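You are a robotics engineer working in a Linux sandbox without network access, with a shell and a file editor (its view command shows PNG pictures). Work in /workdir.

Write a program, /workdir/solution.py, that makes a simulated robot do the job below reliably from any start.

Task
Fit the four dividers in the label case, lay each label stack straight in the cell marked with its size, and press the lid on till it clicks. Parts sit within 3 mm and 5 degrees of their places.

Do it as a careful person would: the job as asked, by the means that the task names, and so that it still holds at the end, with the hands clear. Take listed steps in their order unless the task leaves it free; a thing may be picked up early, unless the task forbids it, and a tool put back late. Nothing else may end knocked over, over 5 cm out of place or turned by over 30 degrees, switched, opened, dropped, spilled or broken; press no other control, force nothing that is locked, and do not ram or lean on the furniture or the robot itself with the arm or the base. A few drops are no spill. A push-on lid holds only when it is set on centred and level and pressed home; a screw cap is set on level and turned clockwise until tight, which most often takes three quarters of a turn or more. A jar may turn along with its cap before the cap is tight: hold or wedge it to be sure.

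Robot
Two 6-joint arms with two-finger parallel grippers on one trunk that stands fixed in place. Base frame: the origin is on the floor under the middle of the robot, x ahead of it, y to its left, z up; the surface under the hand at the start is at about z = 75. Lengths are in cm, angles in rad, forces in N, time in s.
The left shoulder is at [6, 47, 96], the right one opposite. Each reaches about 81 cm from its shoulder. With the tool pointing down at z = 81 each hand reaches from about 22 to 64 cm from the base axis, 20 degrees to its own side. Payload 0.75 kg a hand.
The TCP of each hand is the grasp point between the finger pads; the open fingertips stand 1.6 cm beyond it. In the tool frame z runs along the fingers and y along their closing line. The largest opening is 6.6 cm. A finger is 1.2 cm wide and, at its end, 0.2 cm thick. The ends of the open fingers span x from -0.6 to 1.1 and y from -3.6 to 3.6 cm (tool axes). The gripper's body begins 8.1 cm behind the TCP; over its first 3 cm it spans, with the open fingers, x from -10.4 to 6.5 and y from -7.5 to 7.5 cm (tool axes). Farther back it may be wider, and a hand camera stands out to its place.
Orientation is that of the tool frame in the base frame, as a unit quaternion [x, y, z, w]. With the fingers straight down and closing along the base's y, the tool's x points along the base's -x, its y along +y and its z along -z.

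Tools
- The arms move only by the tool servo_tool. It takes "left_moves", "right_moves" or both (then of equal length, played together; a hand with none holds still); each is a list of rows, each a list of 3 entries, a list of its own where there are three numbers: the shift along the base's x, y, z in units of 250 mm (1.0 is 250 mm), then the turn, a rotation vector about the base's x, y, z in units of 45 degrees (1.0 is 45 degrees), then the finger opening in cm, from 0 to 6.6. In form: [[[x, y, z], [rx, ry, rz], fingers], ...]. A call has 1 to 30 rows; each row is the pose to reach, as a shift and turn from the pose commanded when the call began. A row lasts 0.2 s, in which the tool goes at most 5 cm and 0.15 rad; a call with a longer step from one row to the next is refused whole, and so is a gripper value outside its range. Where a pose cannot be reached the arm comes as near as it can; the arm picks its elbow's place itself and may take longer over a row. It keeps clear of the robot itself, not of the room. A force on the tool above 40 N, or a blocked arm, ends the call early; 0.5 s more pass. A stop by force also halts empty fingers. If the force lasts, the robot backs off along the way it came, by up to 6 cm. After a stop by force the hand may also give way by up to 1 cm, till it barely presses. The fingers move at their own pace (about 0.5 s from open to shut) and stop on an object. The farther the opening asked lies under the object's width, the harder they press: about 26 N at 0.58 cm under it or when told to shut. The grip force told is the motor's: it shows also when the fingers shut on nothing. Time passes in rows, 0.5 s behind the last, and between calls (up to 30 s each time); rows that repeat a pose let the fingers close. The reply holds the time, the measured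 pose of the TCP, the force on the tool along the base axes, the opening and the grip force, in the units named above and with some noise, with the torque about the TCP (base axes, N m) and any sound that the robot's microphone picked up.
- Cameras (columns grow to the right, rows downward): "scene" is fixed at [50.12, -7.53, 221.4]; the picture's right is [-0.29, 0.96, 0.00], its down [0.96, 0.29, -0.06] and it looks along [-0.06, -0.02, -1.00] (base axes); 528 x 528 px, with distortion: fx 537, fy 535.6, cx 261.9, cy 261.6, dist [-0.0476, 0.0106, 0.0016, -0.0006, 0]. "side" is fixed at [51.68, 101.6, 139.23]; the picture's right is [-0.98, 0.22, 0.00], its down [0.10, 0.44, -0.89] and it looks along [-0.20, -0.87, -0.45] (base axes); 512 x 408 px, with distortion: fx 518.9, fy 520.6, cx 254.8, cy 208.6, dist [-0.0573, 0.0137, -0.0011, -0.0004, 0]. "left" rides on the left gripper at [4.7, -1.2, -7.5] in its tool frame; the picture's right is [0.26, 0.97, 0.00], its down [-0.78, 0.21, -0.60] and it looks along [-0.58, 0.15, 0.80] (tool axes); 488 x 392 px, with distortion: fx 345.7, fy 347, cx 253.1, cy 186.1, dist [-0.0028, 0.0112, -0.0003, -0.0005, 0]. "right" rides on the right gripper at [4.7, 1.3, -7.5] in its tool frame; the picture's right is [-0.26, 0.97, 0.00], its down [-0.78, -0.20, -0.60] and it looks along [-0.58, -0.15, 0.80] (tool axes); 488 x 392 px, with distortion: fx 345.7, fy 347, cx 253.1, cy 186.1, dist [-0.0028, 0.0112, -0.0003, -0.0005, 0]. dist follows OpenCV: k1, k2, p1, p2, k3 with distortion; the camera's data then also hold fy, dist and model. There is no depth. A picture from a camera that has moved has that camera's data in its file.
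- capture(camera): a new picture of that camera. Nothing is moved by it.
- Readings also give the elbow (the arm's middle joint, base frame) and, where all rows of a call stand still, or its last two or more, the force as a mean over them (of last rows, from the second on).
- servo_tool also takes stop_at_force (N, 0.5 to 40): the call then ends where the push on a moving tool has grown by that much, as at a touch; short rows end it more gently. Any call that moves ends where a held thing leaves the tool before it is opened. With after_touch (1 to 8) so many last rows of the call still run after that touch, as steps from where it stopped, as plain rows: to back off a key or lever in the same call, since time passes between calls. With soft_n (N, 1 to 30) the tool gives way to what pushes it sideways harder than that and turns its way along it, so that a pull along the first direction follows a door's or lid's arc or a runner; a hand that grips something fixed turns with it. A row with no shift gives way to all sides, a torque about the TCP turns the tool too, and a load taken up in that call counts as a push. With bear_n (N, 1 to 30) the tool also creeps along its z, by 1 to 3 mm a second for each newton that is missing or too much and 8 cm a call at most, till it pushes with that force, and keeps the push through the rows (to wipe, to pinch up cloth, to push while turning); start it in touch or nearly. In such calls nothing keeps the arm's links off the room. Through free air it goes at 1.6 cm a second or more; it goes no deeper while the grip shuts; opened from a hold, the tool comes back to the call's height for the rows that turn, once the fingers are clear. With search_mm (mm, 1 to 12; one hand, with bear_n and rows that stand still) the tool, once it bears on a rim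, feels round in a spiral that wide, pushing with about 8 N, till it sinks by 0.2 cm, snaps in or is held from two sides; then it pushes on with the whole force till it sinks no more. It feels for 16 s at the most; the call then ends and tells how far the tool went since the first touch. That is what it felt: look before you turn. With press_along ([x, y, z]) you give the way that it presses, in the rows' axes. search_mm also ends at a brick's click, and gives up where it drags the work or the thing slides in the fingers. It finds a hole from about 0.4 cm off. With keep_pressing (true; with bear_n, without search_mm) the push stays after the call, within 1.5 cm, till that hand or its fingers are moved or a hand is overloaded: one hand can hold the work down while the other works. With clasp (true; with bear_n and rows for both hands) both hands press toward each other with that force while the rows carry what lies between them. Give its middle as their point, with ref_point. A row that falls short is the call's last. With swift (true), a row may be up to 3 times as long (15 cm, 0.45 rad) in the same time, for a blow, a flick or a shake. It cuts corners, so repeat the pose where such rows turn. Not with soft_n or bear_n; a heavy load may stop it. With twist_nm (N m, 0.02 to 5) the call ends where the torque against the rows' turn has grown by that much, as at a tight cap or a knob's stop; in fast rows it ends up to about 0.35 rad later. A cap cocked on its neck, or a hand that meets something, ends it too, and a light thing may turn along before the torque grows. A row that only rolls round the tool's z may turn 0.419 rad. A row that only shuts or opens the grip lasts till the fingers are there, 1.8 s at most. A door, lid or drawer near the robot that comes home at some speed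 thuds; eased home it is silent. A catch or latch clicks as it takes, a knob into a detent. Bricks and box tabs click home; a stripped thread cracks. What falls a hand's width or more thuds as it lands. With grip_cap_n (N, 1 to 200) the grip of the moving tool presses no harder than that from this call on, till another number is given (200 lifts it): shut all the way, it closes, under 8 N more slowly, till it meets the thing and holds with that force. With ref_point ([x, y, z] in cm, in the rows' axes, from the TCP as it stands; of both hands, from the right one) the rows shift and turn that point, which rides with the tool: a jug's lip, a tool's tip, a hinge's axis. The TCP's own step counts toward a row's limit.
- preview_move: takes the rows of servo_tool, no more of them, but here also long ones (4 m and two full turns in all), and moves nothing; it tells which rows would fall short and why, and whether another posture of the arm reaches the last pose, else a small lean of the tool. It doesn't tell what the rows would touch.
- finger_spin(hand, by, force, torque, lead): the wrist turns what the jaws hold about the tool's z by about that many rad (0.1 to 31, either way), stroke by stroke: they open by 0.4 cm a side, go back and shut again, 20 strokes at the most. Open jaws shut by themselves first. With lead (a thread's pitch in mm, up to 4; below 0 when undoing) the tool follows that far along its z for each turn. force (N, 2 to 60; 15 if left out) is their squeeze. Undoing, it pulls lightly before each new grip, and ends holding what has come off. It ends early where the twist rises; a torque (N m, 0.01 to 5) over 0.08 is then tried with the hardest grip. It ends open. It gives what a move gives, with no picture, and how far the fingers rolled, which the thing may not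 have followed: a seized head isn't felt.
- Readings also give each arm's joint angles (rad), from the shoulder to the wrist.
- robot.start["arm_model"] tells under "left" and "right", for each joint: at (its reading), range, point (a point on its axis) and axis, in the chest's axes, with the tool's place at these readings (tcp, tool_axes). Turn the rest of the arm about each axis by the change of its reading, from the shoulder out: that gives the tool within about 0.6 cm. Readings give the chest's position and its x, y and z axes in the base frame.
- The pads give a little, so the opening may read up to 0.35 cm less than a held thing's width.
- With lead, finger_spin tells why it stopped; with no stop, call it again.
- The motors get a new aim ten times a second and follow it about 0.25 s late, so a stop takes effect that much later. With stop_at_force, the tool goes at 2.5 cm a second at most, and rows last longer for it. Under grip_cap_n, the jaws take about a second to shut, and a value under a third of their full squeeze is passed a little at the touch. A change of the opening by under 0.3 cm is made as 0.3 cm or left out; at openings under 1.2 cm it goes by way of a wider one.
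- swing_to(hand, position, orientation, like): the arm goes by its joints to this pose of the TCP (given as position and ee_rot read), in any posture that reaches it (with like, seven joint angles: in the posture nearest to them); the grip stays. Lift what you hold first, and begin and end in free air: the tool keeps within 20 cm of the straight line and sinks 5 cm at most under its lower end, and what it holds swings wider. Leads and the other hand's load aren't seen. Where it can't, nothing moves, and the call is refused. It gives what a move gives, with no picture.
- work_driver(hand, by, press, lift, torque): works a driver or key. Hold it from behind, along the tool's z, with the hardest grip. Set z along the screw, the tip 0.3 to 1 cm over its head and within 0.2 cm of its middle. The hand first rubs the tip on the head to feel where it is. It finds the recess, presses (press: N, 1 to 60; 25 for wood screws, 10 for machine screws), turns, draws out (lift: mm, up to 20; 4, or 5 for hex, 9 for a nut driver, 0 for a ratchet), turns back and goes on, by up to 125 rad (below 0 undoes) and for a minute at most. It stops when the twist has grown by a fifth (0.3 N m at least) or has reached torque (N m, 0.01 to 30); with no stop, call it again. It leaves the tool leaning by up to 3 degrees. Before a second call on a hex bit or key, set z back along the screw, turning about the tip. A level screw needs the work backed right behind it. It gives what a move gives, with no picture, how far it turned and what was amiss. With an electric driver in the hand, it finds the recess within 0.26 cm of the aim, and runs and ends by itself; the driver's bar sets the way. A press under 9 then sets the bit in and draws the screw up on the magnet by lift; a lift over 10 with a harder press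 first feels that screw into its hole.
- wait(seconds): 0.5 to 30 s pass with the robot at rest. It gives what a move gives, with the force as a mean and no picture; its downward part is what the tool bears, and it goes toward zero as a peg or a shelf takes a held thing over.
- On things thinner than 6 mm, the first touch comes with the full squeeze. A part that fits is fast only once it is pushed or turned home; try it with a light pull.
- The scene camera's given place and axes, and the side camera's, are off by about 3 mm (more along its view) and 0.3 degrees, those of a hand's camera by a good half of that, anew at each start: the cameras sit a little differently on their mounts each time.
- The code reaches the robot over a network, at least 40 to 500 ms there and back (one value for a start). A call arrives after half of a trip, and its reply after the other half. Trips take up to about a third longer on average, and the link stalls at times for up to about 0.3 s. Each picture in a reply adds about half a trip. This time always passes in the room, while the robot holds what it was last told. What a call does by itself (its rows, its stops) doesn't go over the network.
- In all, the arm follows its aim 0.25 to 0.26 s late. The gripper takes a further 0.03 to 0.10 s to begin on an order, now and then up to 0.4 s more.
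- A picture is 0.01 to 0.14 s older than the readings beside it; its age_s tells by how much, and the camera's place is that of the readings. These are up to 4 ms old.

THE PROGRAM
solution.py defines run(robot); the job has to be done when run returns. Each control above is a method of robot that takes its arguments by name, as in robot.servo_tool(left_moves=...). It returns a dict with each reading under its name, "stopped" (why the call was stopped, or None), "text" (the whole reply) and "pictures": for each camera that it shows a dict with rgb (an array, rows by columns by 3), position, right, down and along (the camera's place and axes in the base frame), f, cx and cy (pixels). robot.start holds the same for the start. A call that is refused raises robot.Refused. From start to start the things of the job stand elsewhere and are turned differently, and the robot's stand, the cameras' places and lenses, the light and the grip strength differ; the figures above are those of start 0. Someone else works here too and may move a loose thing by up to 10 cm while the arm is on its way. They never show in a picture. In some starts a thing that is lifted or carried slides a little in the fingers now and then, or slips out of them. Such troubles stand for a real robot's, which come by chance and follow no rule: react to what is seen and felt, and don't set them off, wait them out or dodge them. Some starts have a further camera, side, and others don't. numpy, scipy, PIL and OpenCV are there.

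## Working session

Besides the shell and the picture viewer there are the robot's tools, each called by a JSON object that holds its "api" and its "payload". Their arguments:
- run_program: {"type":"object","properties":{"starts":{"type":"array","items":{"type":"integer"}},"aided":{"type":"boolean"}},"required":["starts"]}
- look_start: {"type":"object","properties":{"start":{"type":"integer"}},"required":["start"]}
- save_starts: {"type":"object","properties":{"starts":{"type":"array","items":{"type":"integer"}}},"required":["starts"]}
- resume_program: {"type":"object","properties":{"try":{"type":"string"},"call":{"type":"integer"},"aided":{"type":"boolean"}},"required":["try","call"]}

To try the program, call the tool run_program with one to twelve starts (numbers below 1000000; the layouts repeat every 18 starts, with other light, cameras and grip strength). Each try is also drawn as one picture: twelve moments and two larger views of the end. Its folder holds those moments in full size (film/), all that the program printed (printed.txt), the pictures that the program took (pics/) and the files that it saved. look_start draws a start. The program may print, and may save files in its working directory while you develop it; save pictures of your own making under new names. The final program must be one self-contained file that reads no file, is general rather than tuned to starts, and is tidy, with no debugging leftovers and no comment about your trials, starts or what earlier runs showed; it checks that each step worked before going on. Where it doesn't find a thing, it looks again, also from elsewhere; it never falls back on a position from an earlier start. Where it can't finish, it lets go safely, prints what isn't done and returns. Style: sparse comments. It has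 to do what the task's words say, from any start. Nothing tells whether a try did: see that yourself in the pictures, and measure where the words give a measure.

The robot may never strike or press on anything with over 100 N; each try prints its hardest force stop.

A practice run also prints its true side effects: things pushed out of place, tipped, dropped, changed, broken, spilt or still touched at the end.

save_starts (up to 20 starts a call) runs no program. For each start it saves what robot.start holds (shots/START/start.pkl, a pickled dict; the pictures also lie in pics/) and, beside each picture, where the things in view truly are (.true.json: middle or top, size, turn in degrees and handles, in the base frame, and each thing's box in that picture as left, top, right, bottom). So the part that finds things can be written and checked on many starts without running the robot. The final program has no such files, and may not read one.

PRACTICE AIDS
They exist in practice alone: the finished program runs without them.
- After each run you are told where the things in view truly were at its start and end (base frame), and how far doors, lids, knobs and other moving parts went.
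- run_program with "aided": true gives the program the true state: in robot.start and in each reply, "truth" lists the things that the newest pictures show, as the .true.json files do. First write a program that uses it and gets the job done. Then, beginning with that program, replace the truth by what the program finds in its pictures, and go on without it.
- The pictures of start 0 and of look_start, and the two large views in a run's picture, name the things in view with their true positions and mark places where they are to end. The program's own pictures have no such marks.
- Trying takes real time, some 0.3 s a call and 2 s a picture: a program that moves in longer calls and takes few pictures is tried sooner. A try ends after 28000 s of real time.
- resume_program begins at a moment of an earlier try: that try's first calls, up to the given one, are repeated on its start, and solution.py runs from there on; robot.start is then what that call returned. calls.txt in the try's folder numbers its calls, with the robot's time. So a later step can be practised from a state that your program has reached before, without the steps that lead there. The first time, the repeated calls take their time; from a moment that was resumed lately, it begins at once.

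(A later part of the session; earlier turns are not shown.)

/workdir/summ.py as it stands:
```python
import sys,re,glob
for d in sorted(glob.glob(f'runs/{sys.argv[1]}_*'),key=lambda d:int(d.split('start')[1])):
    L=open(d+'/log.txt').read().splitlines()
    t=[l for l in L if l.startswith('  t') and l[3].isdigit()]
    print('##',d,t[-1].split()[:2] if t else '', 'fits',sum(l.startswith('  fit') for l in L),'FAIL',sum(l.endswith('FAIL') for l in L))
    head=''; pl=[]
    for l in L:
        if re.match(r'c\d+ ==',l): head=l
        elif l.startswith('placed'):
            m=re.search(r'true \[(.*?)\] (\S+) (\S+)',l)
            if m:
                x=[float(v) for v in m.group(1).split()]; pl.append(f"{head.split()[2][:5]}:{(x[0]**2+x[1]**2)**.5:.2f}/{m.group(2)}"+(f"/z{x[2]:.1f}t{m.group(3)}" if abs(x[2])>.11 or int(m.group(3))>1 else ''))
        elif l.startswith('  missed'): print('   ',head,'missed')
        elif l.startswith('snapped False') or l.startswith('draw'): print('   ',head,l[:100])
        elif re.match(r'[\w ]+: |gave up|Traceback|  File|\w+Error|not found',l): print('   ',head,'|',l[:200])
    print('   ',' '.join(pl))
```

{"api": "run_program", "payload": {"starts": [3040,3031,3035,3029,3038,3058], "aided": true}}

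```text
start 3040: the program ran to its end; ended at 843 s after 549 calls; force stops 0; side effects: none; picture: runs/031_start3040/film.png
truly, at the start (base frame, cm): label case middle [53.3, -11.3, 76.5], turned -91.0 degrees; long divider middle [52.7, -26.2, 76.4], turned 0.0 degrees; short divider middle [52.7, -29.7, 76.4], turned 0.0 degrees; long divider middle [52.7, -33.2, 76.4], turned 0.0 degrees; short divider middle [52.7, -36.7, 76.4], turned 0.0 degrees; label stack middle [55.1, 6.1, 76.5], turned -90.0 degrees; label stack middle [50.4, 22.9, 76.5], turned -98.0 degrees; label stack middle [61.9, 14.0, 76.5], turned -96.0 degrees; label stack middle [49.0, 6.8, 76.5], turned -101.0 degrees; label stack middle [62.5, 22.0, 76.5], turned -88.0 degrees; label stack middle [61.2, 5.7, 76.5], turned -98.0 degrees; label stack middle [56.4, 22.4, 76.5], turned -88.0 degrees; label stack middle [49.7, 14.6, 76.5], turned -90.0 degrees; label stack middle [55.8, 14.3, 76.5], turned -95.0 degrees; case lid middle [52.7, -50.3, 77.0], turned -90.0 degrees; label stack tray middle [55.8, 14.3, 75.6], turned -95.0 degrees
truly, at the end (base frame, cm): label case middle [49.0, -11.4, 76.5], turned -94.0 degrees; long divider middle [51.5, -11.6, 76.4], turned -94.0 degrees; short divider middle [49.2, -8.4, 76.4], turned -4.0 degrees; long divider middle [46.4, -11.3, 76.4], turned -94.0 degrees; short divider middle [48.8, -14.5, 76.4], turned -4.0 degrees; label stack middle [54.5, -5.7, 76.5], turned -95.0 degrees; label stack middle [54.1, -11.8, 76.5], turned -94.0 degrees; label stack middle [53.5, -18.0, 76.5], turned -95.0 degrees; label stack middle [49.4, -5.3, 76.5], turned -95.0 degrees; label stack middle [49.0, -11.4, 76.5],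 turned -94.0 degrees; label stack middle [48.5, -17.5, 76.5], turned -95.0 degrees; label stack middle [44.3, -4.9, 76.5], turned -94.0 degrees; label stack middle [43.8, -11.0, 76.5], turned -94.0 degrees; label stack middle [43.4, -17.1, 76.5], turned -94.0 degrees; case lid middle [49.0, -11.4, 79.0], turned -94.0 degrees

start 3031: the program ran to its end; ended at 640 s after 474 calls; force stops 0; side effects: none; picture: runs/031_start3031/film.png
truly, at the start (base frame, cm): label case middle [50.5, -15.3, 76.5], turned -86.0 degrees; long divider middle [49.1, -30.8, 76.4], turned 1.0 degrees; short divider middle [49.2, -34.3, 76.4], turned 1.0 degrees; long divider middle [49.3, -37.8, 76.4], turned 1.0 degrees; short divider middle [49.3, -41.3, 76.4], turned 1.0 degrees; label stack middle [48.8, 1.3, 76.5], turned -86.0 degrees; label stack middle [42.7, 17.6, 76.5], turned -93.0 degrees; label stack middle [54.9, 9.7, 76.5], turned -92.0 degrees; label stack middle [42.7, 1.4, 76.5], turned -96.0 degrees; label stack middle [54.9, 17.8, 76.5], turned -83.0 degrees; label stack middle [54.9, 1.3, 76.5], turned -94.0 degrees; label stack middle [48.8, 17.6, 76.5], turned -83.0 degrees; label stack middle [42.7, 9.3, 76.5], turned -85.0 degrees; label stack middle [48.8, 9.5, 76.5], turned -90.0 degrees; case lid middle [49.6, -54.9, 77.0], turned -89.0 degrees; label stack tray middle [48.8, 9.5, 75.6], turned -90.0 degrees
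truly, at the end (base frame, cm): label case middle [49.1, -15.7, 76.5], turned -86.0 degrees; long divider middle [51.7, -15.5, 76.4], turned -87.0 degrees; short divider middle [49.0, -12.6, 76.4], turned 4.0 degrees; long divider middle [46.6, -15.8, 76.4], turned -87.0 degrees; short divider middle [49.4, -18.7, 76.4], turned 3.0 degrees; label stack middle [53.9, -9.3, 76.5], turned -87.0 degrees; label stack middle [54.2, -15.3, 76.5], turned -86.0 degrees; label stack middle [54.6, -21.4, 76.5], turned -87.0 degrees; label stack middle [48.8, -9.7, 76.5], turned -87.0 degrees; label stack middle [49.1, -15.7, 76.5], turned -87.0 degrees; label stack middle [49.6, -21.7, 76.5], turned -86.0 degrees; label stack middle [43.7, -10.0, 76.5], turned -87.0 degrees; label stack middle [44.1, -15.9, 76.5], turned -87.0 degrees; label stack middle [44.4, -22.0, 76.5], turned -87.0 degrees; case lid middle [49.1, -15.7, 79.0], turned -87.0 degrees

start 3035: the program ran to its end; ended at 1001 s after 535 calls; force stops 0; side effects: none; picture: runs/031_start3035/film.png
truly, at the start (base frame, cm): label case middle [50.0, -11.8, 76.5], turned -96.0 degrees; long divider middle [49.4, -28.3, 76.4], turned 1.0 degrees; short divider middle [49.5, -31.8, 76.4], turned 1.0 degrees; long divider middle [49.6, -35.3, 76.4], turned 1.0 degrees; short divider middle [49.6, -38.8, 76.4], turned 1.0 degrees; label stack middle [49.5, 5.7, 76.5], turned -89.0 degrees; label stack middle [44.4, 22.4, 76.5], turned -97.0 degrees; label stack middle [56.1, 13.7, 76.5], turned -95.0 degrees; label stack middle [43.4, 6.2, 76.5], turned -100.0 degrees; label stack middle [56.6, 21.8, 76.5], turned -87.0 degrees; label stack middle [55.5, 5.4, 76.5], turned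 -97.0 degrees; label stack middle [50.5, 22.0, 76.5], turned -87.0 degrees; label stack middle [43.9, 14.1, 76.5], turned -89.0 degrees; label stack middle [50.0, 13.9, 76.5], turned -94.0 degrees; case lid middle [49.9, -52.4, 77.0], turned -89.0 degrees; label stack tray middle [50.0, 13.9, 75.6], turned -94.0 degrees
truly, at the end (base frame, cm): label case middle [48.9, -11.6, 76.5], turned -99.0 degrees; long divider middle [51.4, -12.0, 76.4], turned -99.0 degrees; short divider middle [49.4, -8.6, 76.4], turned -9.0 degrees; long divider middle [46.4, -11.2, 76.4], turned -99.0 degrees; short divider middle [48.4, -14.6, 76.4], turned -9.0 degrees; label stack middle [54.8, -6.4, 76.5], turned -99.0 degrees; label stack middle [53.9, -12.4, 76.5], turned -99.0 degrees; label stack middle [52.9, -18.5, 76.5], turned -100.0 degrees; label stack middle [49.7, -5.6, 76.5], turned -99.0 degrees; label stack middle [49.0, -11.6, 76.5], turned -99.0 degrees; label stack middle [48.0, -17.7, 76.5], turned -99.0 degrees; label stack middle [44.7, -4.7, 76.5], turned -98.0 degrees; label stack middle [43.7, -10.7, 76.5], turned -99.0 degrees; label stack middle [43.0, -16.8, 76.5], turned -99.0 degrees; case lid middle [48.9, -11.6, 79.0], turned -99.0 degrees

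start 3029: the program ran to its end; ended at 520 s after 339 calls; force stops 0; side effects: none; picture: runs/031_start3029/film.png
truly, at the start (base frame, cm): label case middle [50.5, -6.0, 76.5], turned -90.0 degrees; long divider middle [51.2, -20.6, 76.4], turned -1.0 degrees; short divider middle [51.2, -24.1, 76.4], turned -1.0 degrees; long divider middle [51.1, -27.6, 76.4], turned -1.0 degrees; short divider middle [51.1, -31.1, 76.4], turned -1.0 degrees; label stack middle [50.3, 10.5, 76.5], turned -88.0 degrees; label stack middle [44.8, 27.0, 76.5], turned -95.0 degrees; label stack middle [56.7, 18.6, 76.5], turned -94.0 degrees; label stack middle [44.2, 10.8, 76.5], turned -98.0 degrees; label stack middle [57.0, 26.7, 76.5], turned -85.0 degrees; label stack middle [56.4, 10.3, 76.5], turned -96.0 degrees; label stack middle [50.9, 26.8, 76.5], turned -85.0 degrees; label stack middle [44.5, 18.7, 76.5], turned -87.0 degrees; label stack middle [50.6, 18.7, 76.5], turned -92.0 degrees; case lid middle [50.9, -44.7, 77.0], turned -91.0 degrees; label stack tray middle [50.6, 18.7, 75.6], turned -92.0 degrees
truly, at the end (base frame, cm): label case middle [43.0, -5.5, 76.5], turned -91.0 degrees; long divider middle [45.5, -5.6, 76.4], turned -91.0 degrees; short divider middle [43.1, -2.5, 76.4], turned -1.0 degrees; long divider middle [40.4, -5.5, 76.4], turned -91.0 degrees; short divider middle [42.9, -8.6, 76.4], turned -1.0 degrees; label stack middle [48.3, 0.5, 76.5], turned -91.0 degrees; label stack middle [44.8, 27.0, 76.5], turned -95.0 degrees; label stack middle [56.7, 18.6, 76.5], turned -94.0 degrees; label stack middle [43.1, 0.6, 76.5], turned -91.0 degrees; label stack middle [57.0, 26.7, 76.5], turned -85.0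 degrees; label stack middle [43.7, 10.4, 76.5], turned -115.0 degrees; label stack middle [50.9, 26.8, 76.5], turned -85.0 degrees; label stack middle [37.8, -5.5, 76.5], turned -91.0 degrees; label stack middle [37.8, -11.5, 76.5], turned -91.0 degrees; case lid middle [50.9, -44.8, 77.0], turned -91.0 degrees

start 3038: the program ran to its end; ended at 718 s after 524 calls; force stops 0; side effects: none; picture: runs/031_start3038/film.png
truly, at the start (base frame, cm): label case middle [52.0, -10.1, 76.5], turned -88.0 degrees; long divider middle [47.4, -27.3, 76.4], turned 5.0 degrees; short divider middle [47.7, -30.8, 76.4], turned 5.0 degrees; long divider middle [48.0, -34.3, 76.4], turned 5.0 degrees; short divider middle [48.3, -37.8, 76.4], turned 5.0 degrees; label stack middle [47.9, 6.3, 76.5], turned -89.0 degrees; label stack middle [42.9, 23.0, 76.5], turned -97.0 degrees; label stack middle [54.6, 14.3, 76.5], turned -95.0 degrees; label stack middle [41.8, 6.9, 76.5], turned -100.0 degrees; label stack middle [55.1, 22.4, 76.5], turned -87.0 degrees; label stack middle [54.0, 6.0, 76.5], turned -97.0 degrees; label stack middle [49.0, 22.6, 76.5], turned -87.0 degrees; label stack middle [42.4, 14.8, 76.5], turned -89.0 degrees; label stack middle [48.5, 14.6, 76.5], turned -94.0 degrees; case lid middle [49.5, -51.3, 77.0], turned -85.0 degrees; label stack tray middle [48.5, 14.5, 75.6], turned -94.0 degrees
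truly, at the end (base frame, cm): label case middle [47.3, -10.3, 76.5], turned -90.0 degrees; long divider middle [49.9, -10.4, 76.4], turned -91.0 degrees; short divider middle [47.4, -7.2, 76.4], turned 0.0 degrees; long divider middle [44.8, -10.3, 76.4], turned -91.0 degrees; short divider middle [47.3, -13.4, 76.4], turned -1.0 degrees; label stack middle [52.5, -4.2, 76.5], turned -90.0 degrees; label stack middle [52.5, -10.3, 76.5], turned -91.0 degrees; label stack middle [52.2, -16.6, 76.5], turned -91.0 degrees; label stack middle [47.3, -4.2, 76.5], turned -90.0 degrees; label stack middle [47.4, -10.3, 76.5], turned -90.0 degrees; label stack middle [47.2, -16.5, 76.5], turned -91.0 degrees; label stack middle [42.2, -4.2, 76.5], turned -90.0 degrees; label stack middle [42.1, -10.3, 76.5], turned -91.0 degrees; label stack middle [42.1, -16.4, 76.5], turned -91.0 degrees; case lid middle [47.3, -10.3, 79.0], turned -91.0 degrees

start 3058: the program ran to its end; ended at 294 s after 79 calls; force stops 0; side effects: none; picture: runs/031_start3058/film.png
truly, at the start (base frame, cm): label case middle [53.3, -11.3, 76.5], turned -91.0 degrees; long divider middle [52.7, -26.2, 76.4], turned 0.0 degrees; short divider middle [52.7, -29.7, 76.4], turned 0.0 degrees; long divider middle [52.7, -33.2, 76.4], turned 0.0 degrees; short divider middle [52.7, -36.7, 76.4], turned 0.0 degrees; label stack middle [55.1, 6.1, 76.5], turned -90.0 degrees; label stack middle [50.4, 22.9, 76.5], turned -98.0 degrees; label stack middle [61.9, 14.0, 76.5], turned -96.0 degrees; label stack middle [49.0, 6.8, 76.5], turned -101.0 degrees; label stack middle [62.5, 22.0, 76.5], turned -88.0 degrees; label stack middle [61.2, 5.6, 76.5], turned -98.0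 degrees; label stack middle [56.4, 22.4, 76.5], turned -88.0 degrees; label stack middle [49.7, 14.6, 76.5], turned -90.0 degrees; label stack middle [55.8, 14.3, 76.5], turned -95.0 degrees; case lid middle [52.7, -50.3, 77.0], turned -90.0 degrees
truly, at the end (base frame, cm): label case middle [53.3, -11.3, 76.5], turned -91.0 degrees; long divider middle [52.7, -26.2, 76.4], turned 0.0 degrees; short divider middle [52.7, -29.7, 76.4], turned 0.0 degrees; long divider middle [52.7, -33.2, 76.4], turned 0.0 degrees; short divider middle [52.7, -36.7, 76.4], turned 0.0 degrees; label stack middle [55.1, 6.1, 76.5], turned -90.0 degrees; label stack middle [50.4, 22.9, 76.5], turned -98.0 degrees; label stack middle [61.9, 14.0, 76.5], turned -96.0 degrees; label stack middle [49.0, 6.8, 76.5], turned -101.0 degrees; label stack middle [62.5, 22.0, 76.5], turned -88.0 degrees; label stack middle [61.2, 5.6, 76.5], turned -98.0 degrees; label stack middle [56.4, 22.4, 76.5], turned -88.0 degrees; label stack middle [49.7, 14.6, 76.5], turned -90.0 degrees; label stack middle [55.8, 14.3, 76.5], turned -95.0 degrees; case lid middle [52.7, -50.3, 77.0], turned -90.0 degrees
```

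```bash
cd /workdir && export OMP_NUM_THREADS=1; python summ.py 031 | cut -c1-200; python t56.py 031; head -120 runs/031_start3058/log.txt | cut -c1-160
```

```text
## runs/031_start3029 ['t520', 'c338'] fits 135 FAIL 43
    c15 == long divider 0 draw -5.5
    c69 == long divider 0 missed
    c114 == short divider 0 missed
    c114 == short divider 0 missed
    c286 == XXXL 0 | XXXL: the XXXL is not where it was
    c302 == XXXL 1 | XXXL: the XXXL is not where it was
    c307 == XXXL 2 | XXXL: the XXXL is not where it was
    c312 == XXXL 3 | XXXL: the XXXL is not where it was
    c326 == XXXL 4 | XXXL: the XXXL is not where it was
    c331 == XXXL 5 | XXXL: the XXXL is not where it was
    c331 == XXXL 5 | gave up on the XXXL; not done: L, M, XXXL, XXL, 4XL, lid
    XL:0.01/0 S:0.09/0 5XL:0.13/0 6XL:0.01/0
## runs/031_start3031 ['t640', 'c473'] fits 149 FAIL 1
    c276 == XXXL 0 | XXXL: it left the fingers
    XL:0.15/-1 S:0.14/-1 5XL:0.18/0 6XL:0.09/0 XXXL:0.18/0 L:0.13/0 M:0.17/1 4XL:0.09/0 XXL:0.10/0 lid:0.00/-1
## runs/031_start3035 ['t1000', 'c534'] fits 175 FAIL 1
    c209 == S 0 | S: it lies askew
    XL:0.17/0 S:0.30/-1 S:0.20/0 5XL:0.20/0 6XL:0.12/0 XXXL:0.05/0 L:0.18/-1 M:0.04/0 4XL:0.14/1 XXL:0.10/0 lid:0.00/0
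## runs/031_start3038 ['t717', 'c523'] fits 167 FAIL 4
    c15 == long divider 0 draw -3.0
    c15 == long divider 0 missed
    XL:0.15/1 S:0.09/0 5XL:0.13/0 6XL:0.09/0 XXXL:0.10/0 L:0.22/-1 M:0.10/-1 4XL:0.10/0 XXL:0.14/0 lid:0.00/-1
## runs/031_start3040 ['t842', 'c548'] fits 182 FAIL 4
    c15 == long divider 0 draw -3.0
    c15 == long divider 0 missed
    c75 == long divider 0 missed
    XL:0.03/-1 S:0.07/-1 5XL:0.14/0 6XL:0.16/0 XXXL:0.09/-1 L:0.17/-1 M:0.06/0 4XL:0.17/0 XXL:0.10/0 lid:0.00/0
## runs/031_start3058 ['t293', 'c78'] fits 107 FAIL 85
    c4 == case 0 | case: it is not in sight
    c12 == case 1 | case: it is not in sight
    c24 == case 2 | case: it is not in sight
    c36 == case 3 | case: it is not in sight
    c51 == case 4 | case: it is not in sight
    c63 == case 5 | case: it is not in sight
    c63 == case 5 | gave up on the case; not done: long divider, long divider, short divider, short divider, L, M, S, XXXL, XXL, XL, 6XL, 5XL, 4XL, lid
    
031_start3031 case moved [-0.1  0. ] 1.0 mean shift [ 0.05 -0.03] worst 0.16 -> 0.18 9
031_start3035 case moved [0. 0.] 0.0 mean shift [ 0.04 -0.05] worst 0.19 -> 0.19 9
031_start3038 case moved [-0.1  0. ] 0.0 mean shift [ 0.   -0.08] worst 0.22 -> 0.28 9
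031_start3040 case moved [0.3 0.3] 0.0 mean shift [-0.04 -0.1 ] worst 0.17 -> 0.23 9
  t8 c2 l n31 [  3.4  22.7 100. ] err [2.  4.6 2.7] [ 1.5  0.  -0.2] F [-0. -4.  1.] g 6.6  
  t12 c3 r n16 [  3.3 -22.3 100.5] err [ 1.4 -0.9  7.2] [-0.7 -1.2 -0. ] F [0. 3. 0.] g 6.6  
case 0.75 [ 53.5 -11. ] 0.0
c4 == case 0
  t18 c5 r n18 [ 53.2 -13.5  87. ] err [ -3.4  -3.2 -13.1] [-0.6  1.2 -0.3] F [-5. -2.  1.] g 6.6  
  t24 c6 l n27 [43.2  3.1 90. ] err [ -3.2  -2.3 -12.7] [1.6 1.8 0.6] F [-5.  5.  0.] g 6.6  
  fit1 r finge n58 share 0.68 0.48 rms 0.18 sur 1 hue 1.00 
  fit2 r finge n58 share 0.69 0.49 rms 0.19 sur 1 hue 1.00 
  fit3 r case n799 share 0.98 0.97 rms 0.23 sur 2 hue 1.00 
  fit4 l finge n58 share 0.67 0.53 rms 0.23 sur 2 hue 1.00 
  fit5 l finge n58 share 0.67 0.53 rms 0.21 sur 2 hue 1.00 
  fit6 l finge n58 share 0.67 0.53 rms 0.22 sur 2 hue 1.00 
  fit7 l finge n58 share 0.67 0.53 rms 0.23 sur 2 hue 1.00 
  fit8 l case n1046 share 0.98 0.96 rms 0.35 sur 5 hue 0.20 FAIL
  fit9 l case n1046 share 0.98 0.96 rms 0.35 sur 5 hue 0.19 FAIL
  fit10 l case n1037 share 0.58 0.36 rms 0.50 sur 6 hue 0.20 FAIL
  fit11 l case n1046 share 0.98 0.96 rms 0.35 sur 5 hue 0.20 FAIL
  fit12 l case n1046 share 0.98 0.96 rms 0.35 sur 5 hue 0.20 FAIL
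  fit13 l case n1046 share 0.98 0.96 rms 0.35 sur 5 hue 0.19 FAIL
  fit14 l case n1036 share 0.53 0.32 rms 0.52 sur 8 hue 0.21 FAIL
  fit15 l case n1044 share 0.57 0.44 rms 0.57 sur 3 hue 0.20 FAIL
  t36 c9 r n9 [ 47.5 -13.6  84.7] err [-2.2  2.1  0.3] [0.7 1.6 0.7] F [-6. -4.  0.] g 6.6  
  t38 c10 l n6 [52.1  7.1 91.4] err [ 2.2  3.  -0.7] [-0.7  0.7 -0.1] F [-8.  5. -0.] g 6.6  
  fit16 r finge n58 share 0.67 0.53 rms 0.21 sur 0 hue 1.00 
  fit17 r case n629 share 0.99 0.98 rms 0.25 sur 0 hue 1.00 
  fit18 l finge n58 share 0.79 0.71 rms 0.15 sur 0 hue 1.00 
  fit19 l case n1029 share 0.91 0.88 rms 0.34 sur 5 hue 0.29 FAIL
  fit20 l case n1029 share 0.91 0.88 rms 0.34 sur 5 hue 0.28 FAIL
  fit21 l case n1020 share 0.56 0.28 rms 0.49 sur 6 hue 0.31 FAIL
  fit22 l case n1029 share 0.91 0.88 rms 0.34 sur 5 hue 0.29 FAIL
  fit23 l case n1028 share 0.91 0.88 rms 0.33 sur 5 hue 0.29 FAIL
  fit24 l case n1029 share 0.91 0.88 rms 0.34 sur 5 hue 0.28 FAIL
  fit25 l case n1016 share 0.54 0.28 rms 0.51 sur 6 hue 0.31 FAIL
  fit26 l case n1028 share 0.91 0.88 rms 0.33 sur 5 hue 0.29 FAIL
case: it is not in sight
  (trouble at call 12 )
c12 == case 1
  t54 c14 l n33 [  3.2  22.2 101.1] err [ 0.7 -0.3 13.3] [ 2.1  0.4 -1.3] F [-0. -4.  2.] g 6.6  
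  t59 c15 r n20 [  3.4 -22.2 101. ] err [ 2.5  0.5 12.9] [-0.1 -1.6  0.1] F [0. 3. 2.] g 6.6  
case 0.75 [ 53.25 -11.25] 0.0
  t65 c17 r n18 [ 53.2 -13.7  86.7] err [ -0.1  -2.7 -16. ] [-0.7  1.1 -0.2] F [-4. -3.  1.] g 6.6  
  t71 c18 l n27 [43.1  2.8 90.2] err [ -2.   -1.4 -12.2] [1.9 2.  0.5] F [-2.  3.  1.] g 6.6  
  fit27 r finge n58 share 0.67 0.42 rms 0.18 sur 0 hue 1.00 
  fit28 r case n835 share 0.99 0.97 rms 0.23 sur 1 hue 1.00 
  fit29 l finge n58 share 0.66 0.50 rms 0.13 sur 0 hue 1.00 
  fit30 l case n1046 share 0.98 0.97 rms 0.35 sur 6 hue 0.20 FAIL
  fit31 l case n1043 share 0.51 0.22 rms 0.49 sur 15 hue 0.26 FAIL
  fit32 l case n1046 share 0.98 0.97 rms 0.35 sur 6 hue 0.19 FAIL
  fit33 l case n1051 share 0.54 0.36 rms 0.55 sur 6 hue 0.20 FAIL
  fit34 l case n1046 share 0.98 0.97 rms 0.35 sur 5 hue 0.20 FAIL
  fit35 l case n1044 share 0.57 0.33 rms 0.51 sur 8 hue 0.22 FAIL
  fit36 l case n1044 share 0.47 0.35 rms 0.58 sur 3 hue 0.22 FAIL
  fit37 l case n1043 share 0.47 0.37 rms 0.56 sur 4 hue 0.23 FAIL
  t82 c21 r n10 [ 47.4 -13.3  85. ] err [-2.4  3.8  3.6] [0.7 1.5 0.3] F [-5. -4. -0.] g 6.6  
  t84 c22 l n6 [51.8  7.  91.3] err [-1.2  2.  -1.7] [-0.8  1.   0.2] F [-8.  5. -1.] g 6.6  
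  fit38 r case n633 share 0.98 0.97 rms 0.24 sur 0 hue 1.00 
  fit39 l case n1024 share 0.90 0.88 rms 0.33 sur 5 hue 0.28 FAIL
  fit40 l case n1024 share 0.91 0.88 rms 0.33 sur 5 hue 0.28 FAIL
  fit41 l case n1024 share 0.90 0.88 rms 0.33 sur 5 hue 0.28 FAIL
  fit42 l case n1025 share 0.72 0.55 rms 0.48 sur 4 hue 0.25 FAIL
  fit43 l case n1033 share 0.46 0.19 rms 0.55 sur 9 hue 0.31 FAIL
  fit44 l case n1024 share 0.90 0.88 rms 0.33 sur 5 hue 0.28 FAIL
case: it is not in sight
  (trouble at call 24 )
c24 == case 2
  t98 c26 l n33 [  3.6  22.  101.2] err [ 4.2 -2.5 14.1] [ 2.1  0.6 -0.7] F [ 0. -4.  2.] g 6.6  
  t103 c27 r n20 [  3.5 -22.4 100.9] err [ 3.2 -1.9 11.3] [-0.1 -1.6  0.5] F [0. 3. 1.] g 6.6  
case 0.75 [ 53.   -11.25] 0.0
  t109 c29 r n18 [ 53.  -13.9  87.1] err [  0.4  -4.6 -11.7] [-0.6  1.3 -0.5] F [-6. -3.  1.] g 6.6  
  t115 c30 l n27 [42.8  3.2 90.1] err [ -2.6   2.5 -13.2] [1.9 1.9 0.2] F [-4.  4. -0.] g 6.6  
  fit45 r case n828 share 0.98 0.97 rms 0.22 sur 1 hue 1.00 
  fit46 l case n1044 share 0.98 0.97 rms 0.35 sur 6 hue 0.18 FAIL
  fit47 l case n1033 share 0.67 0.39 rms 0.51 sur 5 hue 0.16 FAIL
  fit48 l case n1044 share 0.98 0.97 rms 0.35 sur 6 hue 0.18 FAIL
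  fit49 l case n1044 share 0.46 0.31 rms 0.58 sur 12 hue 0.26 FAIL
  fit50 l case n1044 share 0.98 0.97 rms 0.35 sur 5 hue 0.18 FAIL
  fit51 l case n1037 share 0.61 0.33 rms 0.49 sur 4 hue 0.16 FAIL
  fit52 l case n1044 share 0.98 0.97 rms 0.35 sur 5 hue 0.18 FAIL
  fit53 l case n1065 share 0.44 0.32 rms 0.57 sur 4 hue 0.25 FAIL
  t125 c33 r n10 [ 47.3 -13.1  84.8] err [-2.4  4.7  0.9] [0.7 1.4 0.9] F [-1. -1.  1.] g 6.6  
  t127 c34 l n6 [52.   6.6 91.5] err [-0.1 -2.1  0.7] [-0.8  1.1  0.2] F [-8.  5. -2.] g 6.6  
  fit54 r case n639 share 0.98 0.96 rms 0.24 sur 0 hue 1.00 
  fit55 l case n1029 share 0.93 0.90 rms 0.35 sur 6 hue 0.27 FAIL
  fit56 l case n1018 share 0.54 0.26 rms 0.51 sur 7 hue 0.27 FAIL
  fit57 l case n1029 share 0.93 0.90 rms 0.35 sur 5 hue 0.27 FAIL
  fit58 l case n1016 share 0.53 0.26 rms 0.55 sur 5 hue 0.28 FAIL
  fit59 l case n1031 share 0.90 0.86 rms 0.40 sur 4 hue 0.25 FAIL
case: it is not in sight
  (trouble at call 36 )
c36 == case 3
  t144 c38 l n33 [  3.2  22.2 101. ] err [ 0.8 -0.1 12.5] [ 2.1  0.4 -1.3] F [-0. -4.  1.] g 6.6  
  t149 c39 r n20 [  3.5 -22.3 100.6] err [ 3.  -0.1  9. ] [-0.1 -1.3  0.3] F [-1.  4.  1.] g 6.6  
  t157 c41 r n32 [ 44.4 -19.6 103.3] err [ 1.2  4.1 -7. ] [-1.2  1.5 -0.2] F [-6. -6. -2.] g 6.6  
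case 0.55 [ 53.  -11.5] -3.0
  t167 c44 r n38 [ 52.6 -14.2  87.7] err [-3.8 -4.7 -5.9] [-1.7  2.7  0.1] F [ 8.  3. -2.] g 6.6  
  t174 c45 l n27 [43.   2.9 90.3] err [ -0.3   2.5 -11.2] [2.1 2.  0.7] F [-3.  4.  1.] g 6.6  
  fit60 r case n779 share 0.99 0.97 rms 0.23 sur 1 hue 1.00 
  fit61 l case n1045 share 0.98 0.97 rms 0.36 sur 6 hue 0.17 FAIL
  fit62 l case n1045 share 0.98 0.97 rms 0.36 sur 6 hue 0.17 FAIL
  fit63 l case n1045 share 0.98 0.97 rms 0.37 sur 6 hue 0.18 FAIL
  fit64 l case n1042 share 0.63 0.42 rms 0.55 sur 6 hue 0.19 FAIL
  fit65 l case n1045 share 0.98 0.97 rms 0.36 sur 5 hue 0.17 FAIL
  fit66 l case n1054 share 0.59 0.30 rms 0.53 sur 3 hue 0.20 FAIL
  fit67 l case n1044 share 0.50 0.41 rms 0.55 sur 4 hue 0.23 FAIL
  fit68 l case n1039 share 0.53 0.27 rms 0.54 sur 10 hue 0.19 FAIL
  t183 c48 r n10 [ 47.6 -13.5  85. ] err [-0.7  1.7  3.1] [0.5 1.8 0.3] F [-7. -4.  0.] g 6.6  
  t185 c49 l n6 [52.1  6.7 91.1] err [ 1.7 -0.8 -3.2] [-0.9  1.  -0.1] F [-7.  5. -1.] g 6.6  
  fit69 r case n625 share 0.99 0.97 rms 0.23 sur 0 hue 1.00 
  fit70 l case n1028 share 0.91 0.88 rms 0.34 sur 6 hue 0.27 FAIL
  fit71 l case n1029 share 0.91 0.88 rms 0.34 sur 6 hue 0.27 FAIL
  fit72 l case n1028 share 0.91 0.88 rms 0.33 sur 5 hue 0.27 FAIL
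  fit73 l case n1029 share 0.91 0.88 rms 0.34 sur 5 hue 0.27 FAIL
  fit74 l case n1005 share 0.47 0.21 rms 0.57 sur 10 hue 0.33 FAIL
case: it is not in sight
  (trouble at call 51 )
c51 == case 4
  t202 c53 l n33 [  3.2  22.  101.3] err [-0.2 -2.5 15.4] [ 2.1  0.3 -1.1] F [-0. -4. -0.] g 6.6  
  t206 c54 r n20 [  3.7 -22.2 101.2] err [ 4.8  0.8 14.6] [-0.  -1.7  0.3] F [-0.  4.  2.] g 6.6  
case 0.75 [ 53.25 -11.25] 0.0
  t212 c56 r n18 [ 52.8 -13.9  86.7] err [ -4.1  -4.1 -16.3] [-0.8  1.1 -0.6] F [-5. -3.  0.] g 6.6  
```

View /workdir/runs/031_start3058/film.png

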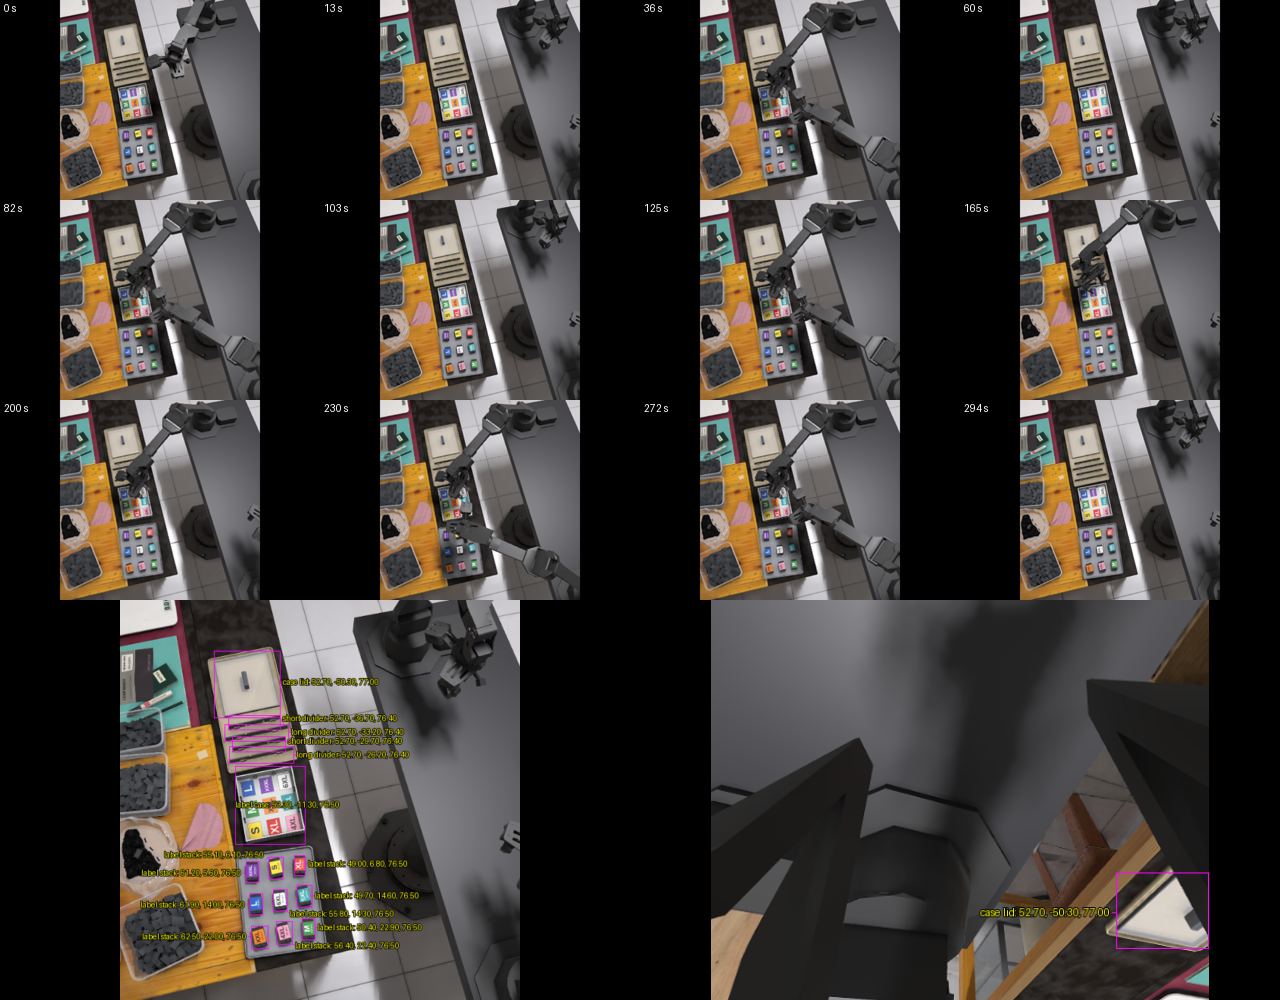

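```bash
cd /workdir; ls; cp -r src src_031; wc -l src/*; ls runs | tail -12
```

```text
__pycache__
build.py
dev.py
devtools.py
dry.py
e1.py
e2.py
e3.py
e4.py
e5.py
e6.py
ed.py
ent.py
exp.py
exp1.py
exp_div.py
exp_full.py
exp_ov.py
exp_pv.py
fake.py
final.py
hist.py
kin.py
m1.png
mont.py
o.txt
o1.txt
o2.txt
pert.py
pics
plot.py
replay.py
runs
sc.py
sheet.py
shots
slip.py
solution.py
src
src_027
src_028
src_029
src_030
src_ctx3
src_ctx4
src_ctx5
src_ctx6
src_ctx8
src_ctx9
start0
summ.py
t1.pkl
t1.py
t10.py
t11.py
t12.py
t13.pkl
t13.py
t14.py
t15.py
t16.py
t17.pkl
t17.py
t18.py
t19.py
t2.py
t20.py
t21.pkl
t21.py
t22.py
t23.pkl
t23.py
t24.py
t25.pkl
t25.py
t26.py
t27.pkl
t27.py
t28.py
t29.py
t29_a.txt
t3.py
t30.py
t31.py
t32.pkl
t32.py
t33.pkl
t33.py
t33.txt
t34.py
t35.py
t36.py
t37.py
t38.py
t39.py
t4.pkl
t4.py
t40.py
t41.py
t42.py
t43.py
t44.py
t45.pkl
t45.py
t46.py
t47.py
t48.py
t49.py
t5.py
t50.py
t51.py
t52.py
t53.py
t54.py
t55.py
t56.py
t57.py
t58.py
t59.pkl
t59.py
t6.py
t60.py
t61.py
t62.py
t63.py
t7.py
t8.py
t9.py
v_glare.png
v_st.png
vis.py
viz
wrapper.py
  232 src/a_base.py
  162 src/b_see.py
  364 src/c_world.py
  282 src/d_job.py
  439 src/e_steps.py
 1479 total
030_start3022
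030_start3023
030_start3024
030_start3025
030_start3026
030_start3027
031_start3029
031_start3031
031_start3035
031_start3038
031_start3040
031_start3058
```

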